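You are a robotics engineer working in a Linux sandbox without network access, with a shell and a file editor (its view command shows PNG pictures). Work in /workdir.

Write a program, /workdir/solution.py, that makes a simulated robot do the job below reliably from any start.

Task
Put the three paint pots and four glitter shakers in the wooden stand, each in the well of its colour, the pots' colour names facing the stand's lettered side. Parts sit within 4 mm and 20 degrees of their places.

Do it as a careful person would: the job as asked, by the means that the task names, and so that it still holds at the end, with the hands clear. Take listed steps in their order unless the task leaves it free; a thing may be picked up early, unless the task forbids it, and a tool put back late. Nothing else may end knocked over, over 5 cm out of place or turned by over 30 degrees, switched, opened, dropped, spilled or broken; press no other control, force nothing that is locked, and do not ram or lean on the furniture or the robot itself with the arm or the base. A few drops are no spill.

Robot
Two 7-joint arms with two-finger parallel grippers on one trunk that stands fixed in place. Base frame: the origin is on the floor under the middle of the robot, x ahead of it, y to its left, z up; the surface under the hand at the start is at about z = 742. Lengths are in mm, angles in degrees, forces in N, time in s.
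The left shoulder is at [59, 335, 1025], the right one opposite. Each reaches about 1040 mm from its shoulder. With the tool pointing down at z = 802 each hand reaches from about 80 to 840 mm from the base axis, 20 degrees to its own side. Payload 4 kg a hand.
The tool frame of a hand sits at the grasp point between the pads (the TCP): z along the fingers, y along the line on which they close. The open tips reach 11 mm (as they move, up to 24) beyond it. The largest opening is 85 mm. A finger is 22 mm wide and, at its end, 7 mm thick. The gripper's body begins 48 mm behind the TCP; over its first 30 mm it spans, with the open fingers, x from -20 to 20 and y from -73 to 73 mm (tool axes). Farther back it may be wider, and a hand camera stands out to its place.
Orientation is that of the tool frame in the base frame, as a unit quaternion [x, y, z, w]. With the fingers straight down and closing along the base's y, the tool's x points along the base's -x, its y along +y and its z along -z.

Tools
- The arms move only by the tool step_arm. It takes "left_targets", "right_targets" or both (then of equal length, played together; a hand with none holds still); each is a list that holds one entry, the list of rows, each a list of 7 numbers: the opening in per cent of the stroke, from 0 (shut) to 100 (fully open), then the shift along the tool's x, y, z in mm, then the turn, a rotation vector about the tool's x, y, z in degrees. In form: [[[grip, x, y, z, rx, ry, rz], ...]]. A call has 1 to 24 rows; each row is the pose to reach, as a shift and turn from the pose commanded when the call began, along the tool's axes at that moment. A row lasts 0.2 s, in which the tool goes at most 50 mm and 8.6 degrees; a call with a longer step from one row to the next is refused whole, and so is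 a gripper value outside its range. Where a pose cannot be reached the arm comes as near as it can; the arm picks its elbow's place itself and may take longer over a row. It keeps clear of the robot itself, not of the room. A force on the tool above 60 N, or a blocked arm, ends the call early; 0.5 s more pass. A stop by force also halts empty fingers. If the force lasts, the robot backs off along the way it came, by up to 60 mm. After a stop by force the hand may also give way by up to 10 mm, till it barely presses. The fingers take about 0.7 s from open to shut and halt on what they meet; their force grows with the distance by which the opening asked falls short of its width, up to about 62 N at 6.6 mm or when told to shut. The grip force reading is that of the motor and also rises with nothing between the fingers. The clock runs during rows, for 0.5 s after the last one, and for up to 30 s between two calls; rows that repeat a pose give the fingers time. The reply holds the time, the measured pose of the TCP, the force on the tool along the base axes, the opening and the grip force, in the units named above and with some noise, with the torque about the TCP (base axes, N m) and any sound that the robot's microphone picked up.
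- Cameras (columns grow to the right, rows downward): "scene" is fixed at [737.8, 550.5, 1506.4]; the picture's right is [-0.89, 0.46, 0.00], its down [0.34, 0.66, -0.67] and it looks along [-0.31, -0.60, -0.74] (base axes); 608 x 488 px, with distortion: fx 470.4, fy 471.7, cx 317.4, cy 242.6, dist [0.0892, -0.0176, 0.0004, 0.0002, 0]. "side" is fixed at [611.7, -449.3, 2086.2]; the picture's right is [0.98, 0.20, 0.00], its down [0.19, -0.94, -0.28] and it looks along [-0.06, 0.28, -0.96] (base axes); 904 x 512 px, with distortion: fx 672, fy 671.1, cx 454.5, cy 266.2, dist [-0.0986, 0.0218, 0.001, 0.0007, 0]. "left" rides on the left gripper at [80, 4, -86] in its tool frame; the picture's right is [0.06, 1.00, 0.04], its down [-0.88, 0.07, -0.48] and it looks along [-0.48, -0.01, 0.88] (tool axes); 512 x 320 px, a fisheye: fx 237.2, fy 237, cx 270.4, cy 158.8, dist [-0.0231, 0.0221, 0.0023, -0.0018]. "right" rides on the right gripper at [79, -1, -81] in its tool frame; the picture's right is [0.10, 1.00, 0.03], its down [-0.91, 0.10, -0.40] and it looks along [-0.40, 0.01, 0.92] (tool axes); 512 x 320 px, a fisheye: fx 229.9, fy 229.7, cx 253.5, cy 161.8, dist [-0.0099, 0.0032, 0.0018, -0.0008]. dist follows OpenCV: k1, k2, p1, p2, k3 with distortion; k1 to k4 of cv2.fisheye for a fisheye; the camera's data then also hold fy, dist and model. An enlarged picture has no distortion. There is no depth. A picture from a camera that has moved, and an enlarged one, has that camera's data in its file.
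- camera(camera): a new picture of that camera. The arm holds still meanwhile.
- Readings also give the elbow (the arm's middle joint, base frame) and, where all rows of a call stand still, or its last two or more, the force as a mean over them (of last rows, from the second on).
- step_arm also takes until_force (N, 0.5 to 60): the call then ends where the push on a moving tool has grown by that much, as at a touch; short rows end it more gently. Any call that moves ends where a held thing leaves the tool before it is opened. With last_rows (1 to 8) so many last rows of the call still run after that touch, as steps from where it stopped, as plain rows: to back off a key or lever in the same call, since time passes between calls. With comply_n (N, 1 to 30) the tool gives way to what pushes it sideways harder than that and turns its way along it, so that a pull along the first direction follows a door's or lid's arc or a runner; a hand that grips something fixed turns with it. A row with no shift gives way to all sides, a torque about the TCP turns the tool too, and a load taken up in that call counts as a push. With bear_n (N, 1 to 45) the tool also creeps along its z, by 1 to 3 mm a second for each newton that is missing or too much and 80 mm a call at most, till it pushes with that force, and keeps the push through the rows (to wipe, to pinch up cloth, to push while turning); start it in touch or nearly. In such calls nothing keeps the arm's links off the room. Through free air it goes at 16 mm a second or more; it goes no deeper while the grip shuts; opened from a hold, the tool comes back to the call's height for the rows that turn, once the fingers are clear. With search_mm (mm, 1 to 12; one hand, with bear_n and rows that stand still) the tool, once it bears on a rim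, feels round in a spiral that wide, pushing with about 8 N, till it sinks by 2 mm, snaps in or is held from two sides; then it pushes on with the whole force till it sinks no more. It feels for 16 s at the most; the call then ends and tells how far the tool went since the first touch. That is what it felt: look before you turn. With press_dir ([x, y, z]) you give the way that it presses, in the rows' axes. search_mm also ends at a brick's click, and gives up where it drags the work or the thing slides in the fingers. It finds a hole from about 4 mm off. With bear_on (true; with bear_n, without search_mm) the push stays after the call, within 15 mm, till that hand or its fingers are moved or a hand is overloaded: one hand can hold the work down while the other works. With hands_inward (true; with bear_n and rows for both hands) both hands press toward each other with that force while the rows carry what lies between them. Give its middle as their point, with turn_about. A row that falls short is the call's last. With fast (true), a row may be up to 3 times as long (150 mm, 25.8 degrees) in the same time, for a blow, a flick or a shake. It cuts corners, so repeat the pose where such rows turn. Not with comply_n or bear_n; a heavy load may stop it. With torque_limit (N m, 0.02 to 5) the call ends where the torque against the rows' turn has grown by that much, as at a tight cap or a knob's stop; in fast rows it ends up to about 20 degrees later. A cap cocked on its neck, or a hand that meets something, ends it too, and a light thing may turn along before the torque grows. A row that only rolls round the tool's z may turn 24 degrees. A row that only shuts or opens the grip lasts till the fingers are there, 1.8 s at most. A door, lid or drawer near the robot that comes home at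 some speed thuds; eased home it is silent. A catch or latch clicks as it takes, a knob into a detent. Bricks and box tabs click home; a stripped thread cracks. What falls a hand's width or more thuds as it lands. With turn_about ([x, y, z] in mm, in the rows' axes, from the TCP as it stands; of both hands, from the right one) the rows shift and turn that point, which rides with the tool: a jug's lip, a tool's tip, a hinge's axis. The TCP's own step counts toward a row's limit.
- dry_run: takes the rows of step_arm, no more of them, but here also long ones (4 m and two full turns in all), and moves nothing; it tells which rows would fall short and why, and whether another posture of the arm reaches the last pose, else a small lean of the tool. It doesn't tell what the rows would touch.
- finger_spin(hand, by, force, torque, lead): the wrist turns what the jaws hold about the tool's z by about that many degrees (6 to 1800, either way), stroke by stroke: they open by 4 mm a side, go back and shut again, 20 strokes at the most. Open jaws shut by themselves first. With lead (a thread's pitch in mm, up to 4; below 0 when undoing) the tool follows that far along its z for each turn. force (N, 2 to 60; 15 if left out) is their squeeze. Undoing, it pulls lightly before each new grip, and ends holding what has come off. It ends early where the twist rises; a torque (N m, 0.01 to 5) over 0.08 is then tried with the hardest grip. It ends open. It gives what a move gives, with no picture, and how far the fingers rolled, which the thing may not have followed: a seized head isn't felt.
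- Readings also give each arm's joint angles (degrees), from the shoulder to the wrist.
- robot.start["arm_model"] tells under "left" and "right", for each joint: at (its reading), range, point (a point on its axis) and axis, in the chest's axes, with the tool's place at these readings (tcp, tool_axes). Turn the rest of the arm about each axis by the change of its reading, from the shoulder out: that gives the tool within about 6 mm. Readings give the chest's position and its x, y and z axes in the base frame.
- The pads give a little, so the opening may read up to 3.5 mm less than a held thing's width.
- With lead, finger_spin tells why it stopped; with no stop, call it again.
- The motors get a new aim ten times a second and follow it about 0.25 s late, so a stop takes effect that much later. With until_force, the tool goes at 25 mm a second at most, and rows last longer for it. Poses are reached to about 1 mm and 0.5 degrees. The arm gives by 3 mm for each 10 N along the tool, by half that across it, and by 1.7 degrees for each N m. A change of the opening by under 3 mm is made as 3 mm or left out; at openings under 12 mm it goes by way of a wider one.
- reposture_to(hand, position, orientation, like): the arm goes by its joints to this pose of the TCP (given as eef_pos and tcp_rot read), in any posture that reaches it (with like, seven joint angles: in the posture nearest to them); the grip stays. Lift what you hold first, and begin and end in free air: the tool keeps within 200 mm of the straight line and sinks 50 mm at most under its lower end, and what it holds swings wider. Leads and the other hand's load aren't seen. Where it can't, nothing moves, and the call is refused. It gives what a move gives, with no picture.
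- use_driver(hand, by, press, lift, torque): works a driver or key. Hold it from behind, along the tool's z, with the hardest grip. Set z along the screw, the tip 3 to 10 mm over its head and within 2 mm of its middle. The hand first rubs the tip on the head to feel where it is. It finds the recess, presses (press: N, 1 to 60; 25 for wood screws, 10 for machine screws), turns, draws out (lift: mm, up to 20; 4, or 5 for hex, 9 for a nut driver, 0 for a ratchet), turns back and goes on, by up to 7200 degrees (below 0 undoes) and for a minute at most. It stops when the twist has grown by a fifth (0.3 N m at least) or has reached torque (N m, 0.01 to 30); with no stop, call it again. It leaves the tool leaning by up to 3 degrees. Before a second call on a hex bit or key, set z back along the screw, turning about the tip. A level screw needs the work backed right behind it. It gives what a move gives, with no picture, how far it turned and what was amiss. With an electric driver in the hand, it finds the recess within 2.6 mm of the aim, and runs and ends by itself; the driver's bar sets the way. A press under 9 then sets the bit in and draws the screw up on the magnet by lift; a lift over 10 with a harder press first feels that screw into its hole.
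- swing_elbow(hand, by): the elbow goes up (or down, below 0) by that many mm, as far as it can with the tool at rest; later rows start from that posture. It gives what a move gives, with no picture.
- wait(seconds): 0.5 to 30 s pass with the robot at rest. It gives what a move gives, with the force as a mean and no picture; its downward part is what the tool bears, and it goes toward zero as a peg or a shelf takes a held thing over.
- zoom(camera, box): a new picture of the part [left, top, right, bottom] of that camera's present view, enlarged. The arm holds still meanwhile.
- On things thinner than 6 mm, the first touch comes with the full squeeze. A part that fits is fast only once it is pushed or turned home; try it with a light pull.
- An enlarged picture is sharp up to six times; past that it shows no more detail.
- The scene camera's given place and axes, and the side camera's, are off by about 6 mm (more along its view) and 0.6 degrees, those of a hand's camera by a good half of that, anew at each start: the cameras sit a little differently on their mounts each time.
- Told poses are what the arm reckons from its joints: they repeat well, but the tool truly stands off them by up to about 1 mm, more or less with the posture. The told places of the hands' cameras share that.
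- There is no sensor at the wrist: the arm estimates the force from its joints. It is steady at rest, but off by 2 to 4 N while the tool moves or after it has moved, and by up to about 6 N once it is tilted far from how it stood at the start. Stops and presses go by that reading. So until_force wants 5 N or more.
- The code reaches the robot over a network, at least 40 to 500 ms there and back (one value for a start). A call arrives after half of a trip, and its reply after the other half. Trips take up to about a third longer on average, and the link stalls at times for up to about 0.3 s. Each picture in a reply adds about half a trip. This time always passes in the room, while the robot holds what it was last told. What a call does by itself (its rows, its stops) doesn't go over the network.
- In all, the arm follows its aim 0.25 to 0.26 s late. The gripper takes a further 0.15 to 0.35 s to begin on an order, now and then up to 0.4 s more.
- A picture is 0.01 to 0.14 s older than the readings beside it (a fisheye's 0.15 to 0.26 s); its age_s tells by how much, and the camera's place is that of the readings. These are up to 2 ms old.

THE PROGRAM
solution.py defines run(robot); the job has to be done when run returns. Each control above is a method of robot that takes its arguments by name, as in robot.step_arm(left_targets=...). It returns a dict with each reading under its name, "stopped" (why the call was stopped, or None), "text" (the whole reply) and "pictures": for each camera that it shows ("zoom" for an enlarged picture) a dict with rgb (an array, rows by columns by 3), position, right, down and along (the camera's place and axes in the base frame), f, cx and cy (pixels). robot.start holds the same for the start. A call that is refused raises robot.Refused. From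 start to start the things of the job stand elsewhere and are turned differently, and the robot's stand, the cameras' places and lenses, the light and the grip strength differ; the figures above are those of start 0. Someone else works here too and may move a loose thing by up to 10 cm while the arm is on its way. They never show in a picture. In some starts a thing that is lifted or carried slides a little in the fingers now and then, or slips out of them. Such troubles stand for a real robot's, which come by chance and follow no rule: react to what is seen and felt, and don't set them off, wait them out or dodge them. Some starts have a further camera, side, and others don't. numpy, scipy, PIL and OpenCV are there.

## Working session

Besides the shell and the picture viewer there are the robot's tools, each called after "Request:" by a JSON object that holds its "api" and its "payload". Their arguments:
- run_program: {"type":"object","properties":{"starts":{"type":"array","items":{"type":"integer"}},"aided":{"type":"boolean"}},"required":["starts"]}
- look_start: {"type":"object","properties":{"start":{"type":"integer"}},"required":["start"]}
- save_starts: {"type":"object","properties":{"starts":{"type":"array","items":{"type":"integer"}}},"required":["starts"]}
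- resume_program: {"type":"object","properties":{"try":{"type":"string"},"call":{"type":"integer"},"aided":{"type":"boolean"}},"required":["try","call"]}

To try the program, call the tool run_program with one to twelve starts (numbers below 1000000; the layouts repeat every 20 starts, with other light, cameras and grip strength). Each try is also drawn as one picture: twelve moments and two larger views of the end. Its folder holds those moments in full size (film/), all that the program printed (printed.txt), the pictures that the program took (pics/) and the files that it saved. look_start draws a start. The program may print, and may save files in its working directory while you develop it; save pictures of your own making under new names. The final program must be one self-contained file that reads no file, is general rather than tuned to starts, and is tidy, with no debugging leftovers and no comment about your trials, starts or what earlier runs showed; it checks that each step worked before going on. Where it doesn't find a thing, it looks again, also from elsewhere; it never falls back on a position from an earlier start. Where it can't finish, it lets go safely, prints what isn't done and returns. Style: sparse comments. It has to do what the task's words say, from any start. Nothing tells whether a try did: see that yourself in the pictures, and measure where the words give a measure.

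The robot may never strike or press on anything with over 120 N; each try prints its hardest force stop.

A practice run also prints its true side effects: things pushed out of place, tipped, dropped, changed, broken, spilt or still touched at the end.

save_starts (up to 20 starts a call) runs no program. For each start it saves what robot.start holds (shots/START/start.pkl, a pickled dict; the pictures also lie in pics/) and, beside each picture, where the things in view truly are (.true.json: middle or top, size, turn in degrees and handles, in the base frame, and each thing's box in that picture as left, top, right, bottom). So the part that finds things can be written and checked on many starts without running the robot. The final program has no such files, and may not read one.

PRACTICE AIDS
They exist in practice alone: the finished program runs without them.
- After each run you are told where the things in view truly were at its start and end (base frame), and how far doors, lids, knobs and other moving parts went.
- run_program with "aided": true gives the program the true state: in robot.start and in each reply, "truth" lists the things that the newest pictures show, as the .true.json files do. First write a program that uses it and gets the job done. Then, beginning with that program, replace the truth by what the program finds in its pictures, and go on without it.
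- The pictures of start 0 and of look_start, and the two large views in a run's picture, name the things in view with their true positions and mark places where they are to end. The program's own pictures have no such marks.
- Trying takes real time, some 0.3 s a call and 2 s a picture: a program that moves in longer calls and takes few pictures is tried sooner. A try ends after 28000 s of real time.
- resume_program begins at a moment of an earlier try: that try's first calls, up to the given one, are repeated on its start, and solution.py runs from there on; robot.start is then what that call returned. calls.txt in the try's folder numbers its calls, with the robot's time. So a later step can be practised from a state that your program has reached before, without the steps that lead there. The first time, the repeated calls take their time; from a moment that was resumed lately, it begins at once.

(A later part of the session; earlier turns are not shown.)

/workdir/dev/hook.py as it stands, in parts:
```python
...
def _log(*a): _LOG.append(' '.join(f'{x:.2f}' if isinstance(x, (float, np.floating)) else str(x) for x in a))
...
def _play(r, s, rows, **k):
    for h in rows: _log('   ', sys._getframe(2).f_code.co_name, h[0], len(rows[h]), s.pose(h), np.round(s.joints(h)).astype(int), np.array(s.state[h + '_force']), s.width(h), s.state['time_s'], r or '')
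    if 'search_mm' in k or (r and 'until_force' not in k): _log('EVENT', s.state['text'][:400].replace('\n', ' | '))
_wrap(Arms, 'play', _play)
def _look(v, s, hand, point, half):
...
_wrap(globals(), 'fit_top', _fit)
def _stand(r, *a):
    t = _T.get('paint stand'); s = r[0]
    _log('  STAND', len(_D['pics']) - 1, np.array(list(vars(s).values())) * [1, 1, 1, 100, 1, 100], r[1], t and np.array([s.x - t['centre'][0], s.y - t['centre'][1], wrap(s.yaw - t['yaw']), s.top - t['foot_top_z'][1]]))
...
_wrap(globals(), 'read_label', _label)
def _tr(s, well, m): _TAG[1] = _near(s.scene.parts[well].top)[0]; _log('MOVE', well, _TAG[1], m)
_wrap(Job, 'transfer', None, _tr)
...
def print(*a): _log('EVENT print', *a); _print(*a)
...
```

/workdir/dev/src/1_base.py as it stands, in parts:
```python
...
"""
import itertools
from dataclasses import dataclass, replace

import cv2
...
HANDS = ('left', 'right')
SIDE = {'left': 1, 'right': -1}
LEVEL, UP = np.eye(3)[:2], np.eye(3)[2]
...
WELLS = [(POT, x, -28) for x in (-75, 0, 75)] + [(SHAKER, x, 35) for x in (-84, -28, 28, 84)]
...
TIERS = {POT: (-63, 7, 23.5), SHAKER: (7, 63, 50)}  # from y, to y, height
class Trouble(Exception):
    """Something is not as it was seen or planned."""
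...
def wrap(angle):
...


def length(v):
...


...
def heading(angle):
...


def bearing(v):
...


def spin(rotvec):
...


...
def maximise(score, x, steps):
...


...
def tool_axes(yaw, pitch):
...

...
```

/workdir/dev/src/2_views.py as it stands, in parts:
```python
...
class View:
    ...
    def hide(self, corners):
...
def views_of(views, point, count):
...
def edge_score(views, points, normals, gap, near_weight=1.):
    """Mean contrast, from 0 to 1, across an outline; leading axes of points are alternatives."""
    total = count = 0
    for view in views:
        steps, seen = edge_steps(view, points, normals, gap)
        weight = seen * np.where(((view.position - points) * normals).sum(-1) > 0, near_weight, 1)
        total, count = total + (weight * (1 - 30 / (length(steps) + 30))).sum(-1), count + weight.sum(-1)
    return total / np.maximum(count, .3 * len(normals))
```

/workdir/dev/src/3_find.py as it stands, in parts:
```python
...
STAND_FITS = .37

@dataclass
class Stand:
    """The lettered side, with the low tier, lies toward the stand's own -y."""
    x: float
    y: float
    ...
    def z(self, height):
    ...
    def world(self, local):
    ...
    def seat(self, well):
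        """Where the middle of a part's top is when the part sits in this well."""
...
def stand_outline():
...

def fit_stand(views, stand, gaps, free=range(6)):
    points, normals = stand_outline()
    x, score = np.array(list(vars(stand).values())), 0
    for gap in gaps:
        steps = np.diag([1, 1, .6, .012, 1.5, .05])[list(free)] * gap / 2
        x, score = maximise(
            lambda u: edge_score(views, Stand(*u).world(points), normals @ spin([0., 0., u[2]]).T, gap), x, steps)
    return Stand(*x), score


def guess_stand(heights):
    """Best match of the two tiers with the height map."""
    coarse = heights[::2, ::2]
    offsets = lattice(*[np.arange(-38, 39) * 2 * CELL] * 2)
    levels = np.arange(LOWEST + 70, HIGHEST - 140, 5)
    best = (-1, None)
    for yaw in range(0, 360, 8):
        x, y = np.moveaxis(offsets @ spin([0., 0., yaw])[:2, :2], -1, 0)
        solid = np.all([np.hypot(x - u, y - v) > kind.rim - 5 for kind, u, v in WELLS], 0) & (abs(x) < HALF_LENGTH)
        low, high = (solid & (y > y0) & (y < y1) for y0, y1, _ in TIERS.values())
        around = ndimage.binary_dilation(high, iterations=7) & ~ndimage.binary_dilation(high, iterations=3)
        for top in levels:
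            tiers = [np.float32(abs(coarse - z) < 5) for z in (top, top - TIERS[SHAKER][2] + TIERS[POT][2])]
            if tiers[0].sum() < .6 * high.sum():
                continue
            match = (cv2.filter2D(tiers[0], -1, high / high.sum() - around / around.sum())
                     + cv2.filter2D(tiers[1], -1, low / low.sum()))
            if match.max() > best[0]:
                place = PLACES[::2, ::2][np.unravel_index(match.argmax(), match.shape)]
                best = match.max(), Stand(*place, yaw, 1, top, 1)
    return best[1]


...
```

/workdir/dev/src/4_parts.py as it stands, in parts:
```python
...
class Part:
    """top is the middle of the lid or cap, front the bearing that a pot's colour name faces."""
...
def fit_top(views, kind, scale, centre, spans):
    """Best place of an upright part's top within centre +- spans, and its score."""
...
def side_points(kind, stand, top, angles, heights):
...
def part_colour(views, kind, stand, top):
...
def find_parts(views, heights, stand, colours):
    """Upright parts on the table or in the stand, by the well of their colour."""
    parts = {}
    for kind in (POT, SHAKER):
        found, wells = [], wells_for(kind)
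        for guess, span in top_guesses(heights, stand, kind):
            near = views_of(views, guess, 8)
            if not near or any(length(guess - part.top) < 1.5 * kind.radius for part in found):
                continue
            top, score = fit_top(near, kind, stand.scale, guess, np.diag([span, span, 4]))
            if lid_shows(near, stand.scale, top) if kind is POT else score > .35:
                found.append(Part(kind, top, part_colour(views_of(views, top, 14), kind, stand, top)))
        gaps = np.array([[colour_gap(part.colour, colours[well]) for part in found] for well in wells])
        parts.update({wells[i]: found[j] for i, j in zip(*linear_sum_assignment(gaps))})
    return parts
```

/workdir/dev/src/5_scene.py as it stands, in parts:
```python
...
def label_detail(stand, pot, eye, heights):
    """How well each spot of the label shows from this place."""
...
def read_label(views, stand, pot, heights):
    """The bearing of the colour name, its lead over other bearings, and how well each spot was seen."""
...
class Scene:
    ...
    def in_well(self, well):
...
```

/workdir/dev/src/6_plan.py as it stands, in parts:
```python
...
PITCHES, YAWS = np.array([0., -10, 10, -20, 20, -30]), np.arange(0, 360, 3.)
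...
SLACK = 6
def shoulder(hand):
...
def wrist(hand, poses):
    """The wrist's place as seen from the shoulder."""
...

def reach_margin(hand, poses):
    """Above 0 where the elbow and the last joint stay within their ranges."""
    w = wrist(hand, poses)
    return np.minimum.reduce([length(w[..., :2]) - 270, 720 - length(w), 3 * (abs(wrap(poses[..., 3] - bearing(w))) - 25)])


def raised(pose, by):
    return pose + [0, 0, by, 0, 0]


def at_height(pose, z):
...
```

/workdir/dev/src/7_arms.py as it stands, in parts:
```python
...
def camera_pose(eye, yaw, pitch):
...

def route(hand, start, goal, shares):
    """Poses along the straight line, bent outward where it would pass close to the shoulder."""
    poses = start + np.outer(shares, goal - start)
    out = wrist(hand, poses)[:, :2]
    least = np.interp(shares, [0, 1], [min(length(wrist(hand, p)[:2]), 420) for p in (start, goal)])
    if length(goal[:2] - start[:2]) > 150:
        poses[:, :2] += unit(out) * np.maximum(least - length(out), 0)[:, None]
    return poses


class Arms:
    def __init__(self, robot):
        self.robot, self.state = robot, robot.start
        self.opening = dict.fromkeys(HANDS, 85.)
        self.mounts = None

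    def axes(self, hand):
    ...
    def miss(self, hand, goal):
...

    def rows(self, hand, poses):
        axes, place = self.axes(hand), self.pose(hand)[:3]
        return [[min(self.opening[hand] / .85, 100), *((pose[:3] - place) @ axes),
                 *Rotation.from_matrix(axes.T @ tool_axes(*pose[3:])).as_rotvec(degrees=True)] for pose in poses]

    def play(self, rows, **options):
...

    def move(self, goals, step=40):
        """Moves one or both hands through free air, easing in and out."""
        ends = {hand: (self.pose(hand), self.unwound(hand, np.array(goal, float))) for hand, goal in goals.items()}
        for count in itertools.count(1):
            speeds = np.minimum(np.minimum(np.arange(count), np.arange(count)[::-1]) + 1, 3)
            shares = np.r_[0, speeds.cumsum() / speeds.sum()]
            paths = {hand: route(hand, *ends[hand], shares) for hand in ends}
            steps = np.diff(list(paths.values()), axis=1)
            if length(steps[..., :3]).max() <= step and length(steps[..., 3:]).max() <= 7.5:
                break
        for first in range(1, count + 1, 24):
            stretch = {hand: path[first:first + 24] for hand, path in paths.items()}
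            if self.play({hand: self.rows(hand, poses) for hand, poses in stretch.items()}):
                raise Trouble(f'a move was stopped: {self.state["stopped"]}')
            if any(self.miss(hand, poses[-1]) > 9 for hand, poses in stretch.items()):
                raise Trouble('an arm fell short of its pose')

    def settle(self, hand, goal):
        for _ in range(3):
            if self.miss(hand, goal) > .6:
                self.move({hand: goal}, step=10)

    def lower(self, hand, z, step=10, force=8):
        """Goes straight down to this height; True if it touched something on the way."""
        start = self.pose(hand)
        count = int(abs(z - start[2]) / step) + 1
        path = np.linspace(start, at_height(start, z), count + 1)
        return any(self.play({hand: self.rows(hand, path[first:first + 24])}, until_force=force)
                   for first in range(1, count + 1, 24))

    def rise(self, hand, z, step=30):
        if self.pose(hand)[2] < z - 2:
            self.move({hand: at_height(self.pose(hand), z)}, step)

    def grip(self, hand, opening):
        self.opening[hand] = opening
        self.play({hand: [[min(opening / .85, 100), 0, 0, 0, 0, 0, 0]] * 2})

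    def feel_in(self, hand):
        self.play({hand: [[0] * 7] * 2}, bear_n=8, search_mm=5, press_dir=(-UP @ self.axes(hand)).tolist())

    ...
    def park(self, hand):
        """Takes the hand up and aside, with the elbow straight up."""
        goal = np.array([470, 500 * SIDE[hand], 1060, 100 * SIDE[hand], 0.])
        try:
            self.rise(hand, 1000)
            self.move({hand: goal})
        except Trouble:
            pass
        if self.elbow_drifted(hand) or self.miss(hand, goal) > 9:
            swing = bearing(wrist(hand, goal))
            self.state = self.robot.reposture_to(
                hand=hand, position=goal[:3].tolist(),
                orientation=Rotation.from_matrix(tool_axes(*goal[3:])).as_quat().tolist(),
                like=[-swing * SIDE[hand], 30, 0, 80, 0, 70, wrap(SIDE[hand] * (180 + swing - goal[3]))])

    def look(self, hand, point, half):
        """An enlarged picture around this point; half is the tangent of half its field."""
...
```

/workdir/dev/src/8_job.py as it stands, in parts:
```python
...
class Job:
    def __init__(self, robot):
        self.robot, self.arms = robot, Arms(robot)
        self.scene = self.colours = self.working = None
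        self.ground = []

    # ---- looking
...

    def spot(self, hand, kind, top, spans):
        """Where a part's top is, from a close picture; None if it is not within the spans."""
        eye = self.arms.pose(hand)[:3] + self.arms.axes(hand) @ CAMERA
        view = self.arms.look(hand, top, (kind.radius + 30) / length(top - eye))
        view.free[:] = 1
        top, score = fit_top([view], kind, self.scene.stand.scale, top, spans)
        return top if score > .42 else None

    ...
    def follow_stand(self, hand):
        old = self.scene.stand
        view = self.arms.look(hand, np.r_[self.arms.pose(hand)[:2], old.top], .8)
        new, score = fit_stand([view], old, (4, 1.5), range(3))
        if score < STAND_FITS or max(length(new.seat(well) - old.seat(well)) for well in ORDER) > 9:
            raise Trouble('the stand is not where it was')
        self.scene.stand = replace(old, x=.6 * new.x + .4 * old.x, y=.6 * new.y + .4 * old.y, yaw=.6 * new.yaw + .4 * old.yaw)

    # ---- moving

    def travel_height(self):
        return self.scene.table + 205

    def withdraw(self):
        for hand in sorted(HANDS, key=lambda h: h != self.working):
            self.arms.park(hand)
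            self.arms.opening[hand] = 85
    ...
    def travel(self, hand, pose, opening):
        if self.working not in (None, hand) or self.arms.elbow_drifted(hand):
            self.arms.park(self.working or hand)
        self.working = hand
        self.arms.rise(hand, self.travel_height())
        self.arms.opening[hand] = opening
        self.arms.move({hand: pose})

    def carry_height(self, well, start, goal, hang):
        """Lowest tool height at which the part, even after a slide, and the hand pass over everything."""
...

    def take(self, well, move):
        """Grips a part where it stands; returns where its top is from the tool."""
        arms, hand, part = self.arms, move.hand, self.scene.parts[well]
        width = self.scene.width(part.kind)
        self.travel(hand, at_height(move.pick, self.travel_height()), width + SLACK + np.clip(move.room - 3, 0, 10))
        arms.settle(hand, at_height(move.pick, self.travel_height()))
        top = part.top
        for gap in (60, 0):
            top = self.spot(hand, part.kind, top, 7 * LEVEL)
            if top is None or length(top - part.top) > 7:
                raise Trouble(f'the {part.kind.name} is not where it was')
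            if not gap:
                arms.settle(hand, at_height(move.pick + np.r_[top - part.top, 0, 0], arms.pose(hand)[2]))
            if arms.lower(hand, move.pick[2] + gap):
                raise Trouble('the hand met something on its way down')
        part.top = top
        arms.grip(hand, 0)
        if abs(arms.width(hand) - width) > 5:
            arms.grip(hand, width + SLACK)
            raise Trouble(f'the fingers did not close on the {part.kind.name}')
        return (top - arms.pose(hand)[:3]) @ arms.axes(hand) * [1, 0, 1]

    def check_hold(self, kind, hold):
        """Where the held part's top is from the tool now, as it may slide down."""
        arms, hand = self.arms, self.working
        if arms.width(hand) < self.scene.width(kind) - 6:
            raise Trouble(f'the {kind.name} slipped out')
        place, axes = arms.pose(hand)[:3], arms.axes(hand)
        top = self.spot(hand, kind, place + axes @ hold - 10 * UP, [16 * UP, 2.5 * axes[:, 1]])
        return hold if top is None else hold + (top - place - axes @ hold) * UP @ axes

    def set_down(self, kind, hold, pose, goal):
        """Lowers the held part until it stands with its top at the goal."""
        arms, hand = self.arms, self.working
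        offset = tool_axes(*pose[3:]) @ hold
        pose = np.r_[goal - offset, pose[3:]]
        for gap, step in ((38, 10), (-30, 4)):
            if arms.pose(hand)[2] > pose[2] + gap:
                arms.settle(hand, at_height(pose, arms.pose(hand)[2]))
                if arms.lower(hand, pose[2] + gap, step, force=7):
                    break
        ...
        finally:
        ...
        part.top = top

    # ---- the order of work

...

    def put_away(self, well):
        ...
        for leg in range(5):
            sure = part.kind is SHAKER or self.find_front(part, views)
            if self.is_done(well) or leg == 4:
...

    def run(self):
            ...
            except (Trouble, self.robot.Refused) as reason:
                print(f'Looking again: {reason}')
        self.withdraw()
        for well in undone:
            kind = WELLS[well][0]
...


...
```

View /workdir/dev/a.png

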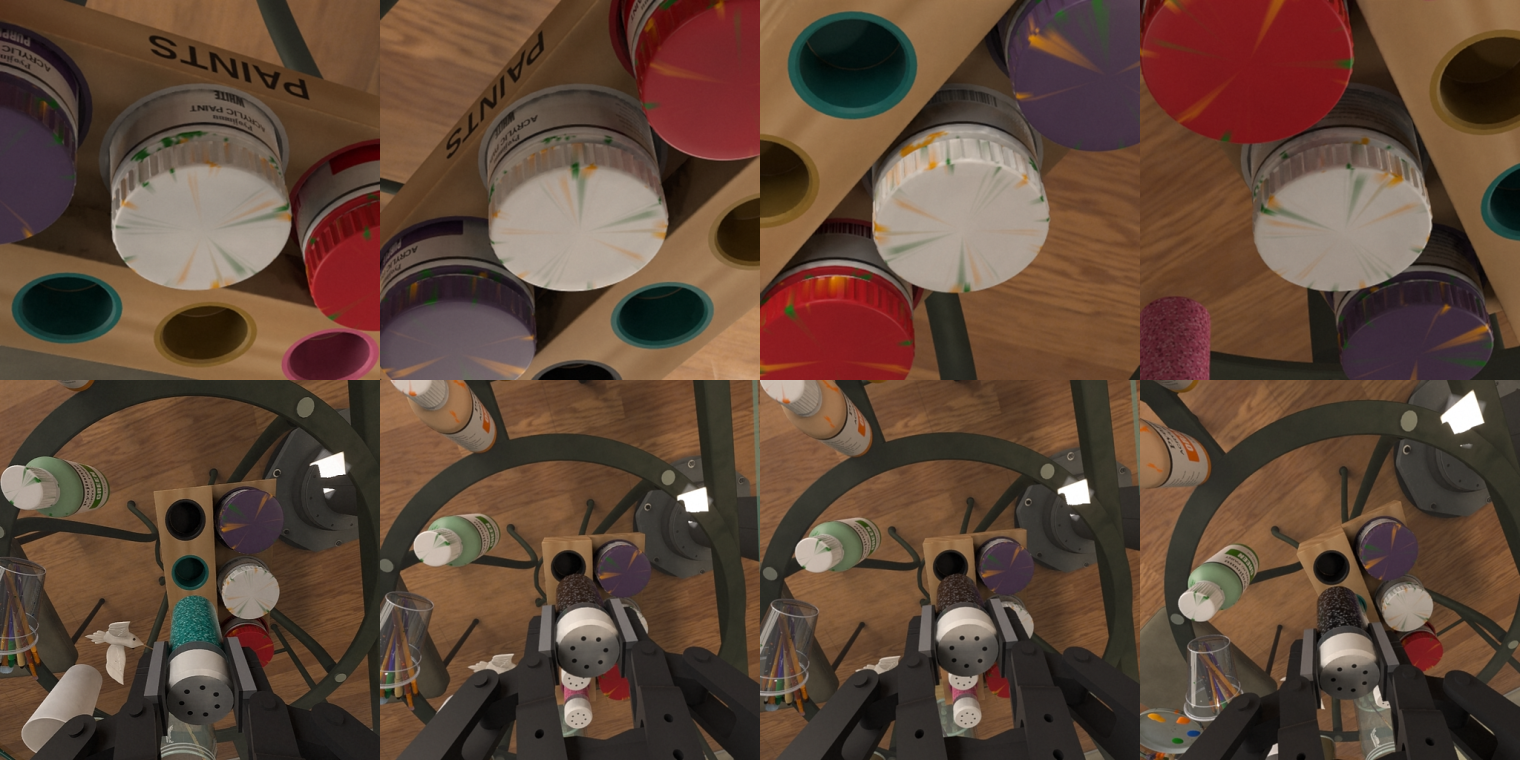

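```bash
cd /workdir/dev; cat > ed.py <<'E'
def sub(f,*pairs):
    f='/workdir/dev/'+f; s=open(f).read()
    for a,b in zip(pairs[::2],pairs[1::2]):
        if isinstance(a,tuple):
            i=s.index(a[0]); j=s.index(a[1],i) if a[1] else len(s); s=s[:i]+b+s[j:]
        else:
            assert s.count(a)==1,(f,a,s.count(a)); s=s.replace(a,b)
    open(f,'w').write(s)
E
python3 - <<'E'
from ed import sub
sub('src/2_views.py',"np.maximum(count, .3 * len(normals))","np.maximum(count, 18)")
sub('src/3_find.py',("def fit_stand","def guess_stand"),'''def fit_stand(views, stand, gaps, free=range(6), stiffness=0.):
    points, normals = stand_outline()
    units, start = np.array([1, 1, .6, .012, 1.5, .05]), np.array(list(vars(stand).values()))

    def merit(x, gap):
        fit = edge_score(views, Stand(*x).world(points), normals @ spin([0., 0., x[2]]).T, gap)
        return fit - stiffness * length((x - start) / units)

    x, score = start, 0
    for gap in gaps:
        x, score = maximise(lambda u: merit(u, gap), x, np.diag(units)[list(free)] * gap / 2)
    return Stand(*x), score


''')
sub('src/4_parts.py',"found.append(Part(kind, top, part_colour(views_of(views, top, 14), kind, stand, top)))","""colour = part_colour(views_of(views, top, 14), kind, stand, top)
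                found.append(Part(kind, top + UP * np.clip(guess[2] - top[2], -3, 3), colour))""")
sub('src/6_plan.py',("def reach_margin","def raised"),'''def reach_margin(hand, poses):
    """Above 0 where the joints stay within their ranges and the wrist clear of the trunk and the parked arm."""
    w = wrist(hand, poses)
    last_joint = 3 * (abs(wrap(poses[..., 3] - bearing(w))) - 25)
    parked = length(w[..., :2] - [.5, -SIDE[hand]] * np.array([300, 760])) - 200
    return np.minimum.reduce([length(w[..., :2]) - 270, 720 - length(w), last_joint,
                              w[..., 0] - 170, 620 + w[..., 1] * SIDE[hand], parked])


''',"    parked = length(w[..., :2] - [.5, -SIDE[hand]] * np.array([300, 760])) - 200\n","    other_shoulder = length(w[..., :2] + [0, 2 * shoulder(hand)[1]]) - 300\n","SIDE[hand], parked])","SIDE[hand], other_shoulder])",
'''

@dataclass
class Move''','''
    def avoid(self, hand, pose):
        d = self.poses - pose
        self.scores[HANDS.index(hand)] -= (length(self.top - pose[:3]) < 40) * (2 + 8 * (length(wrap(d[..., 3:])) < 25))


@dataclass
class Move''')
sub('src/7_arms.py',"        self.mounts = None\n","        self.aim = {hand: (self.pose(hand)[:3], self.axes(hand)) for hand in HANDS}\n        self.mounts = None\n",
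("    def rows(self","    def move(self"),'''    def play(self, paths, **options):
        """Rows count from the commanded pose, which is not told; it is tracked here and drawn toward the readings."""
        targets, ends = {}, {}
        for hand, path in paths.items():
            place, axes = self.aim[hand]
            frames = [self.aim[hand] if pose is None else (pose[:3], tool_axes(*pose[3:])) for pose in path]
            rows = [[min(self.opening[hand] / .85, 100), *((p - place) @ axes), *turn_between(axes, a)] for p, a in frames]
            targets[hand + '_targets'], ends[hand] = [np.array(rows).tolist()], frames[-1]
        self.state = self.robot.step_arm(**targets, **options)
        for hand, (place, axes) in ends.items():
            shift, turn = self.pose(hand)[:3] - place, turn_between(axes, self.axes(hand))
            gain = 1 if self.state['stopped'] else np.clip(max(length(shift) / 2.5, length(turn) / 1.5), .3, 1)
            self.aim[hand] = place + gain * shift, axes @ spin(gain * turn)
        return self.state['stopped']

''',"if self.play({hand: self.rows(hand, poses) for hand, poses in stretch.items()}):","if self.play(stretch):",
("    def settle(self","    def rise(self"),'''    def settle(self, hand, goal):
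        for _ in range(2):
            if self.miss(hand, goal) > .8:
                self.move({hand: goal}, step=10)

    def lower(self, hand, goal, step=10, force=8):
        """Lines up over the goal and goes straight down to it; True if it touched something on the way."""
        start = at_height(goal, self.pose(hand)[2])
        self.settle(hand, start)
        count = int(abs(goal[2] - start[2]) / step) + 1
        path = np.linspace(start, goal, count + 1)
        return any(self.play({hand: path[i:i + 24]}, until_force=force) for i in range(1, count + 1, 24))

    def press(self, hand, depth, force):
        self.play({hand: [raised(self.pose(hand), -d) for d in np.linspace(0, depth, 13)[1:]]}, until_force=force)

''',"self.play({hand: [[min(opening / .85, 100), 0, 0, 0, 0, 0, 0]] * 2})","self.play({hand: [None] * 2})",
"{hand: [[0] * 7] * 2}","{hand: [None] * 2}",
"wrap(SIDE[hand] * (180 + swing - goal[3]))])\n","wrap(SIDE[hand] * (180 + swing - goal[3]))])\n            self.aim[hand] = self.pose(hand)[:3], self.axes(hand)\n",
"def route(hand",'''def turn_between(axes, other):
    return Rotation.from_matrix(axes.T @ other).as_rotvec(degrees=True)


def route(hand''')
sub('src/8_job.py',"        self.ground = []\n","        self.ground, self.mishaps = [], []\n",
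("    def spot(self","    # ---- moving"),'''    def spot(self, view, kind, top, spans):
        """Where a part's top is in a close picture; None if it is not within the spans."""
        view = copy(view)
        view.free = np.ones_like(view.free)
        top, score = fit_top([view], kind, self.scene.stand.scale, top, spans)
        return top if score > .42 else None

    def look_down(self):
        place, axes = self.arms.pose(self.working)[:3], self.arms.axes(self.working)
        return self.arms.look(self.working, place + 45 * axes[:, 2], .9)

    def label_viewpoint(self, well, weight, heights):
        """The hand and pose that would show most of what is still unseen of a label."""
        pot, stand, best = self.scene.parts[well], self.scene.stand, (.03, None, None)
        yaws = stand.yaw + np.arange(45, 136, 15.) if self.scene.in_well(well) else np.arange(0, 360, 15.)
        for yaw, (distance, pitch) in itertools.product(yaws, ((215, 0), (215, 15), (150, -12))):
            eye = np.r_[pot.top[:2], self.travel_height() + 80 - 1.3 * pitch] - heading(yaw) * distance
            pose = camera_pose(eye, yaw, pitch)
            hands = [h for h in HANDS if reach_margin(h, pose) > 20]
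            if hands and all(length(pose[:3] - bad[:3]) > 60 for _, bad in self.mishaps):
                hand = self.working if self.working in hands else max(hands, key=lambda h: reach_margin(h, pose))
                gain = (np.minimum(label_detail(stand, pot, eye, heights) * 2e6, 1) * (1 - weight)).mean()
                best = max(best, (gain * (1.5 if hand == self.working else 1), hand, pose), key=lambda option: option[0])
        return best[1:]

    def find_front(self, well, views):
        """Looks at a pot from more sides until its label is read; False if it stays in doubt."""
        pot, stand, heights = self.scene.parts[well], self.scene.stand, self.scene.heights()
        looks, enough, views = (2, .5, []) if self.scene.in_well(well) else (4, 1.2, views)
        pot.front, lead, weight = read_label(views, stand, pot, heights)
        for _ in range(looks):
            hand, pose = self.label_viewpoint(well, weight, heights) if lead < enough else (None, None)
            if not hand:
                break
            self.travel(hand, pose, 85)
            views = views + [self.arms.look(hand, pot.top - 25 * UP, .2)]
            pot.front, lead, weight = read_label(views, stand, pot, heights)
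        return lead > enough / 4

    def follow_stand(self, view, well, top):
        """Finds the stand again beside the part in work, whose top is given; returns the well's seat."""
        scene, old = self.scene, self.scene.stand
        seated = [w for w in scene.parts if w != well and scene.in_well(w)]
        for w, place in [(w, old.seat(w)) for w in seated] + [(well, top)]:
            kind = WELLS[w][0]
            outline = side_points(kind, old, place, YAWS, np.array([0, kind.height]))
            view.hide(np.maximum(outline, [-np.inf, -np.inf, old.z(TIERS[kind][2])]))
        new, score = fit_stand([view], old, (4, 1.5), (0, 1, 2, 4), stiffness=.006)
        if score < STAND_FITS or length(new.seat(well) - old.seat(well)) > 10:
            raise Trouble('the stand is not where it was')
        scene.stand = replace(old, **{k: .75 * getattr(new, k) + .25 * getattr(old, k) for k in ('x', 'y', 'yaw')})
        for w in seated:
            scene.parts[w].top = scene.stand.seat(w)
        return scene.stand.seat(well)

''',"        self.working = hand\n","        self.working, self.attempted = hand, [(hand, pose)]\n","self.ground, self.mishaps = [], []","self.ground, self.mishaps, self.attempted = [], [], []",
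("    def take(self","    # ---- the order"),'''    def take(self, well, move):
        """Grips a part where it stands; returns where its top is from the tool."""
        arms, hand, part = self.arms, move.hand, self.scene.parts[well]
        width, above = self.scene.width(part.kind), at_height(move.pick, self.travel_height())
        self.travel(hand, above, width + SLACK + np.clip(move.room - 3, 0, 10))
        self.attempted = [(hand, move.pick), (hand, move.place)]
        for gap, half in ((55, .3), (0, .5)):
            top = self.spot(arms.look(hand, part.top, half), part.kind, part.top, 7 * LEVEL)
            if top is None or length(top - part.top) > 7:
                raise Trouble(f'the {part.kind.name} is not where it was')
            if arms.lower(hand, raised(move.pick + np.r_[top - part.top, 0, 0], gap)):
                raise Trouble('the hand met something on its way down')
        part.top = top
        hold = (top - arms.pose(hand)[:3]) @ arms.axes(hand) * [1, 0, 1]
        arms.grip(hand, 0)
        if abs(arms.width(hand) - width) > 5:
            arms.grip(hand, width + SLACK)
            raise Trouble(f'the fingers did not close on the {part.kind.name}')
        return hold

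    def held_top(self):
        return self.arms.pose(self.working)[:3] + self.arms.axes(self.working) @ self.hold

    def check_hold(self, kind):
        """Looks whether the part is still held, and how far it has slid down; returns the picture."""
        if self.arms.width(self.working) < self.scene.width(kind) - 6:
            raise Trouble(f'the {kind.name} slipped out')
        view, axes = self.look_down(), self.arms.axes(self.working)
        top = self.spot(view, kind, self.held_top() - 10 * UP, [16 * UP, 2.5 * axes[:, 1]])
        if top is not None:
            self.hold = self.hold + (top - self.held_top()) @ axes
        return view

    def carry(self, well, pose, goal):
        """Takes the held part over the goal and lowers it until it touches."""
        arms, hand, kind, stand = self.arms, self.working, WELLS[well][0], self.scene.stand
        to_seat = length(goal - stand.seat(well)) < 8
        hang = kind.height * stand.stretch - (arms.axes(hand) @ self.hold)[2]
        height = self.carry_height(well, arms.pose(hand), pose, hang)
        arms.rise(hand, height, step=20)
        self.check_hold(kind)
        arms.move({hand: at_height(pose, height)}, step=30)
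        for gap, step in ((TIERS[kind][2] - kind.floor + 16, 10), (-25, 3)):
            view = self.check_hold(kind)
            if to_seat:
                goal = self.follow_stand(view, well, self.held_top())
            if arms.lower(hand, np.r_[goal + gap * UP - tool_axes(*pose[3:]) @ self.hold, pose[3:]], step):
                return goal
        raise Trouble(f'the {kind.name} found nothing to stand on')

    def push_home(self, kind, goal):
        """Makes sure that the part is all the way down and not caught on its well's rim."""
        for attempt in range(3):
            self.check_hold(kind)
            high = self.held_top()[2] - goal[2]
            if high < kind.floor / 3 + 4:
                return
            if high > TIERS[kind][2] - kind.floor + 8:
                break
            if attempt == 0:
                self.arms.press(self.working, high + 4, force=12)
            elif attempt == 1:
                self.arms.feel_in(self.working)
        raise Trouble(f'the {kind.name} did not go down')

    def transfer(self, well, move):
        arms, hand, part = self.arms, move.hand, self.scene.parts[well]
        width, to_seat = self.scene.width(part.kind), length(move.goal - self.scene.stand.seat(well)) < 8
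        self.hold = self.take(well, move)
        try:
            goal = self.carry(well, move.place, move.goal)
            self.push_home(part.kind, goal)
        except (Trouble, self.robot.Refused):
            if arms.width(hand) > width - 6:
                self.carry(well, move.pick, part.top)
            raise
        finally:
            arms.grip(hand, width + SLACK)
        arms.rise(hand, arms.pose(hand)[2] + 60, step=15)
        view = self.look_down()
        top = self.spot(view, part.kind, goal, 9 * LEVEL)
        if top is None or to_seat and length(top - self.follow_stand(view, well, top)) > 3.4:
            raise Trouble(f'the {part.kind.name} does not stand where it was put')
        part.top = top

''',"self.find_front(part, views)","self.find_front(well, views)","self.scene = self.colours = self.working = None","self.scene = self.colours = self.working = self.hold = None",
"                print(f'Looking again: {reason}')\n","                print(f'Looking again: {reason}')\n                self.mishaps += self.attempted\n")
sub('src/1_base.py',"import itertools\n","import itertools\nfrom copy import copy\n")
sub('hook.py',"def _stand(r, *a):","def _stand(r, *a, **k):","_log('MOVE', well, _TAG[1], m)","_log('MOVE', well, _TAG[1], m.hand, m.pick, m.place, m.room, m.score)","s.state['text'][:400].replace('\\n', ' | ')","' | '.join(l for l in s.state['text'].split('\\n') if not l.startswith(('left_', 'right_', 'chest')))")
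E
sh build.sh
```

```text
1146 solution.py
```

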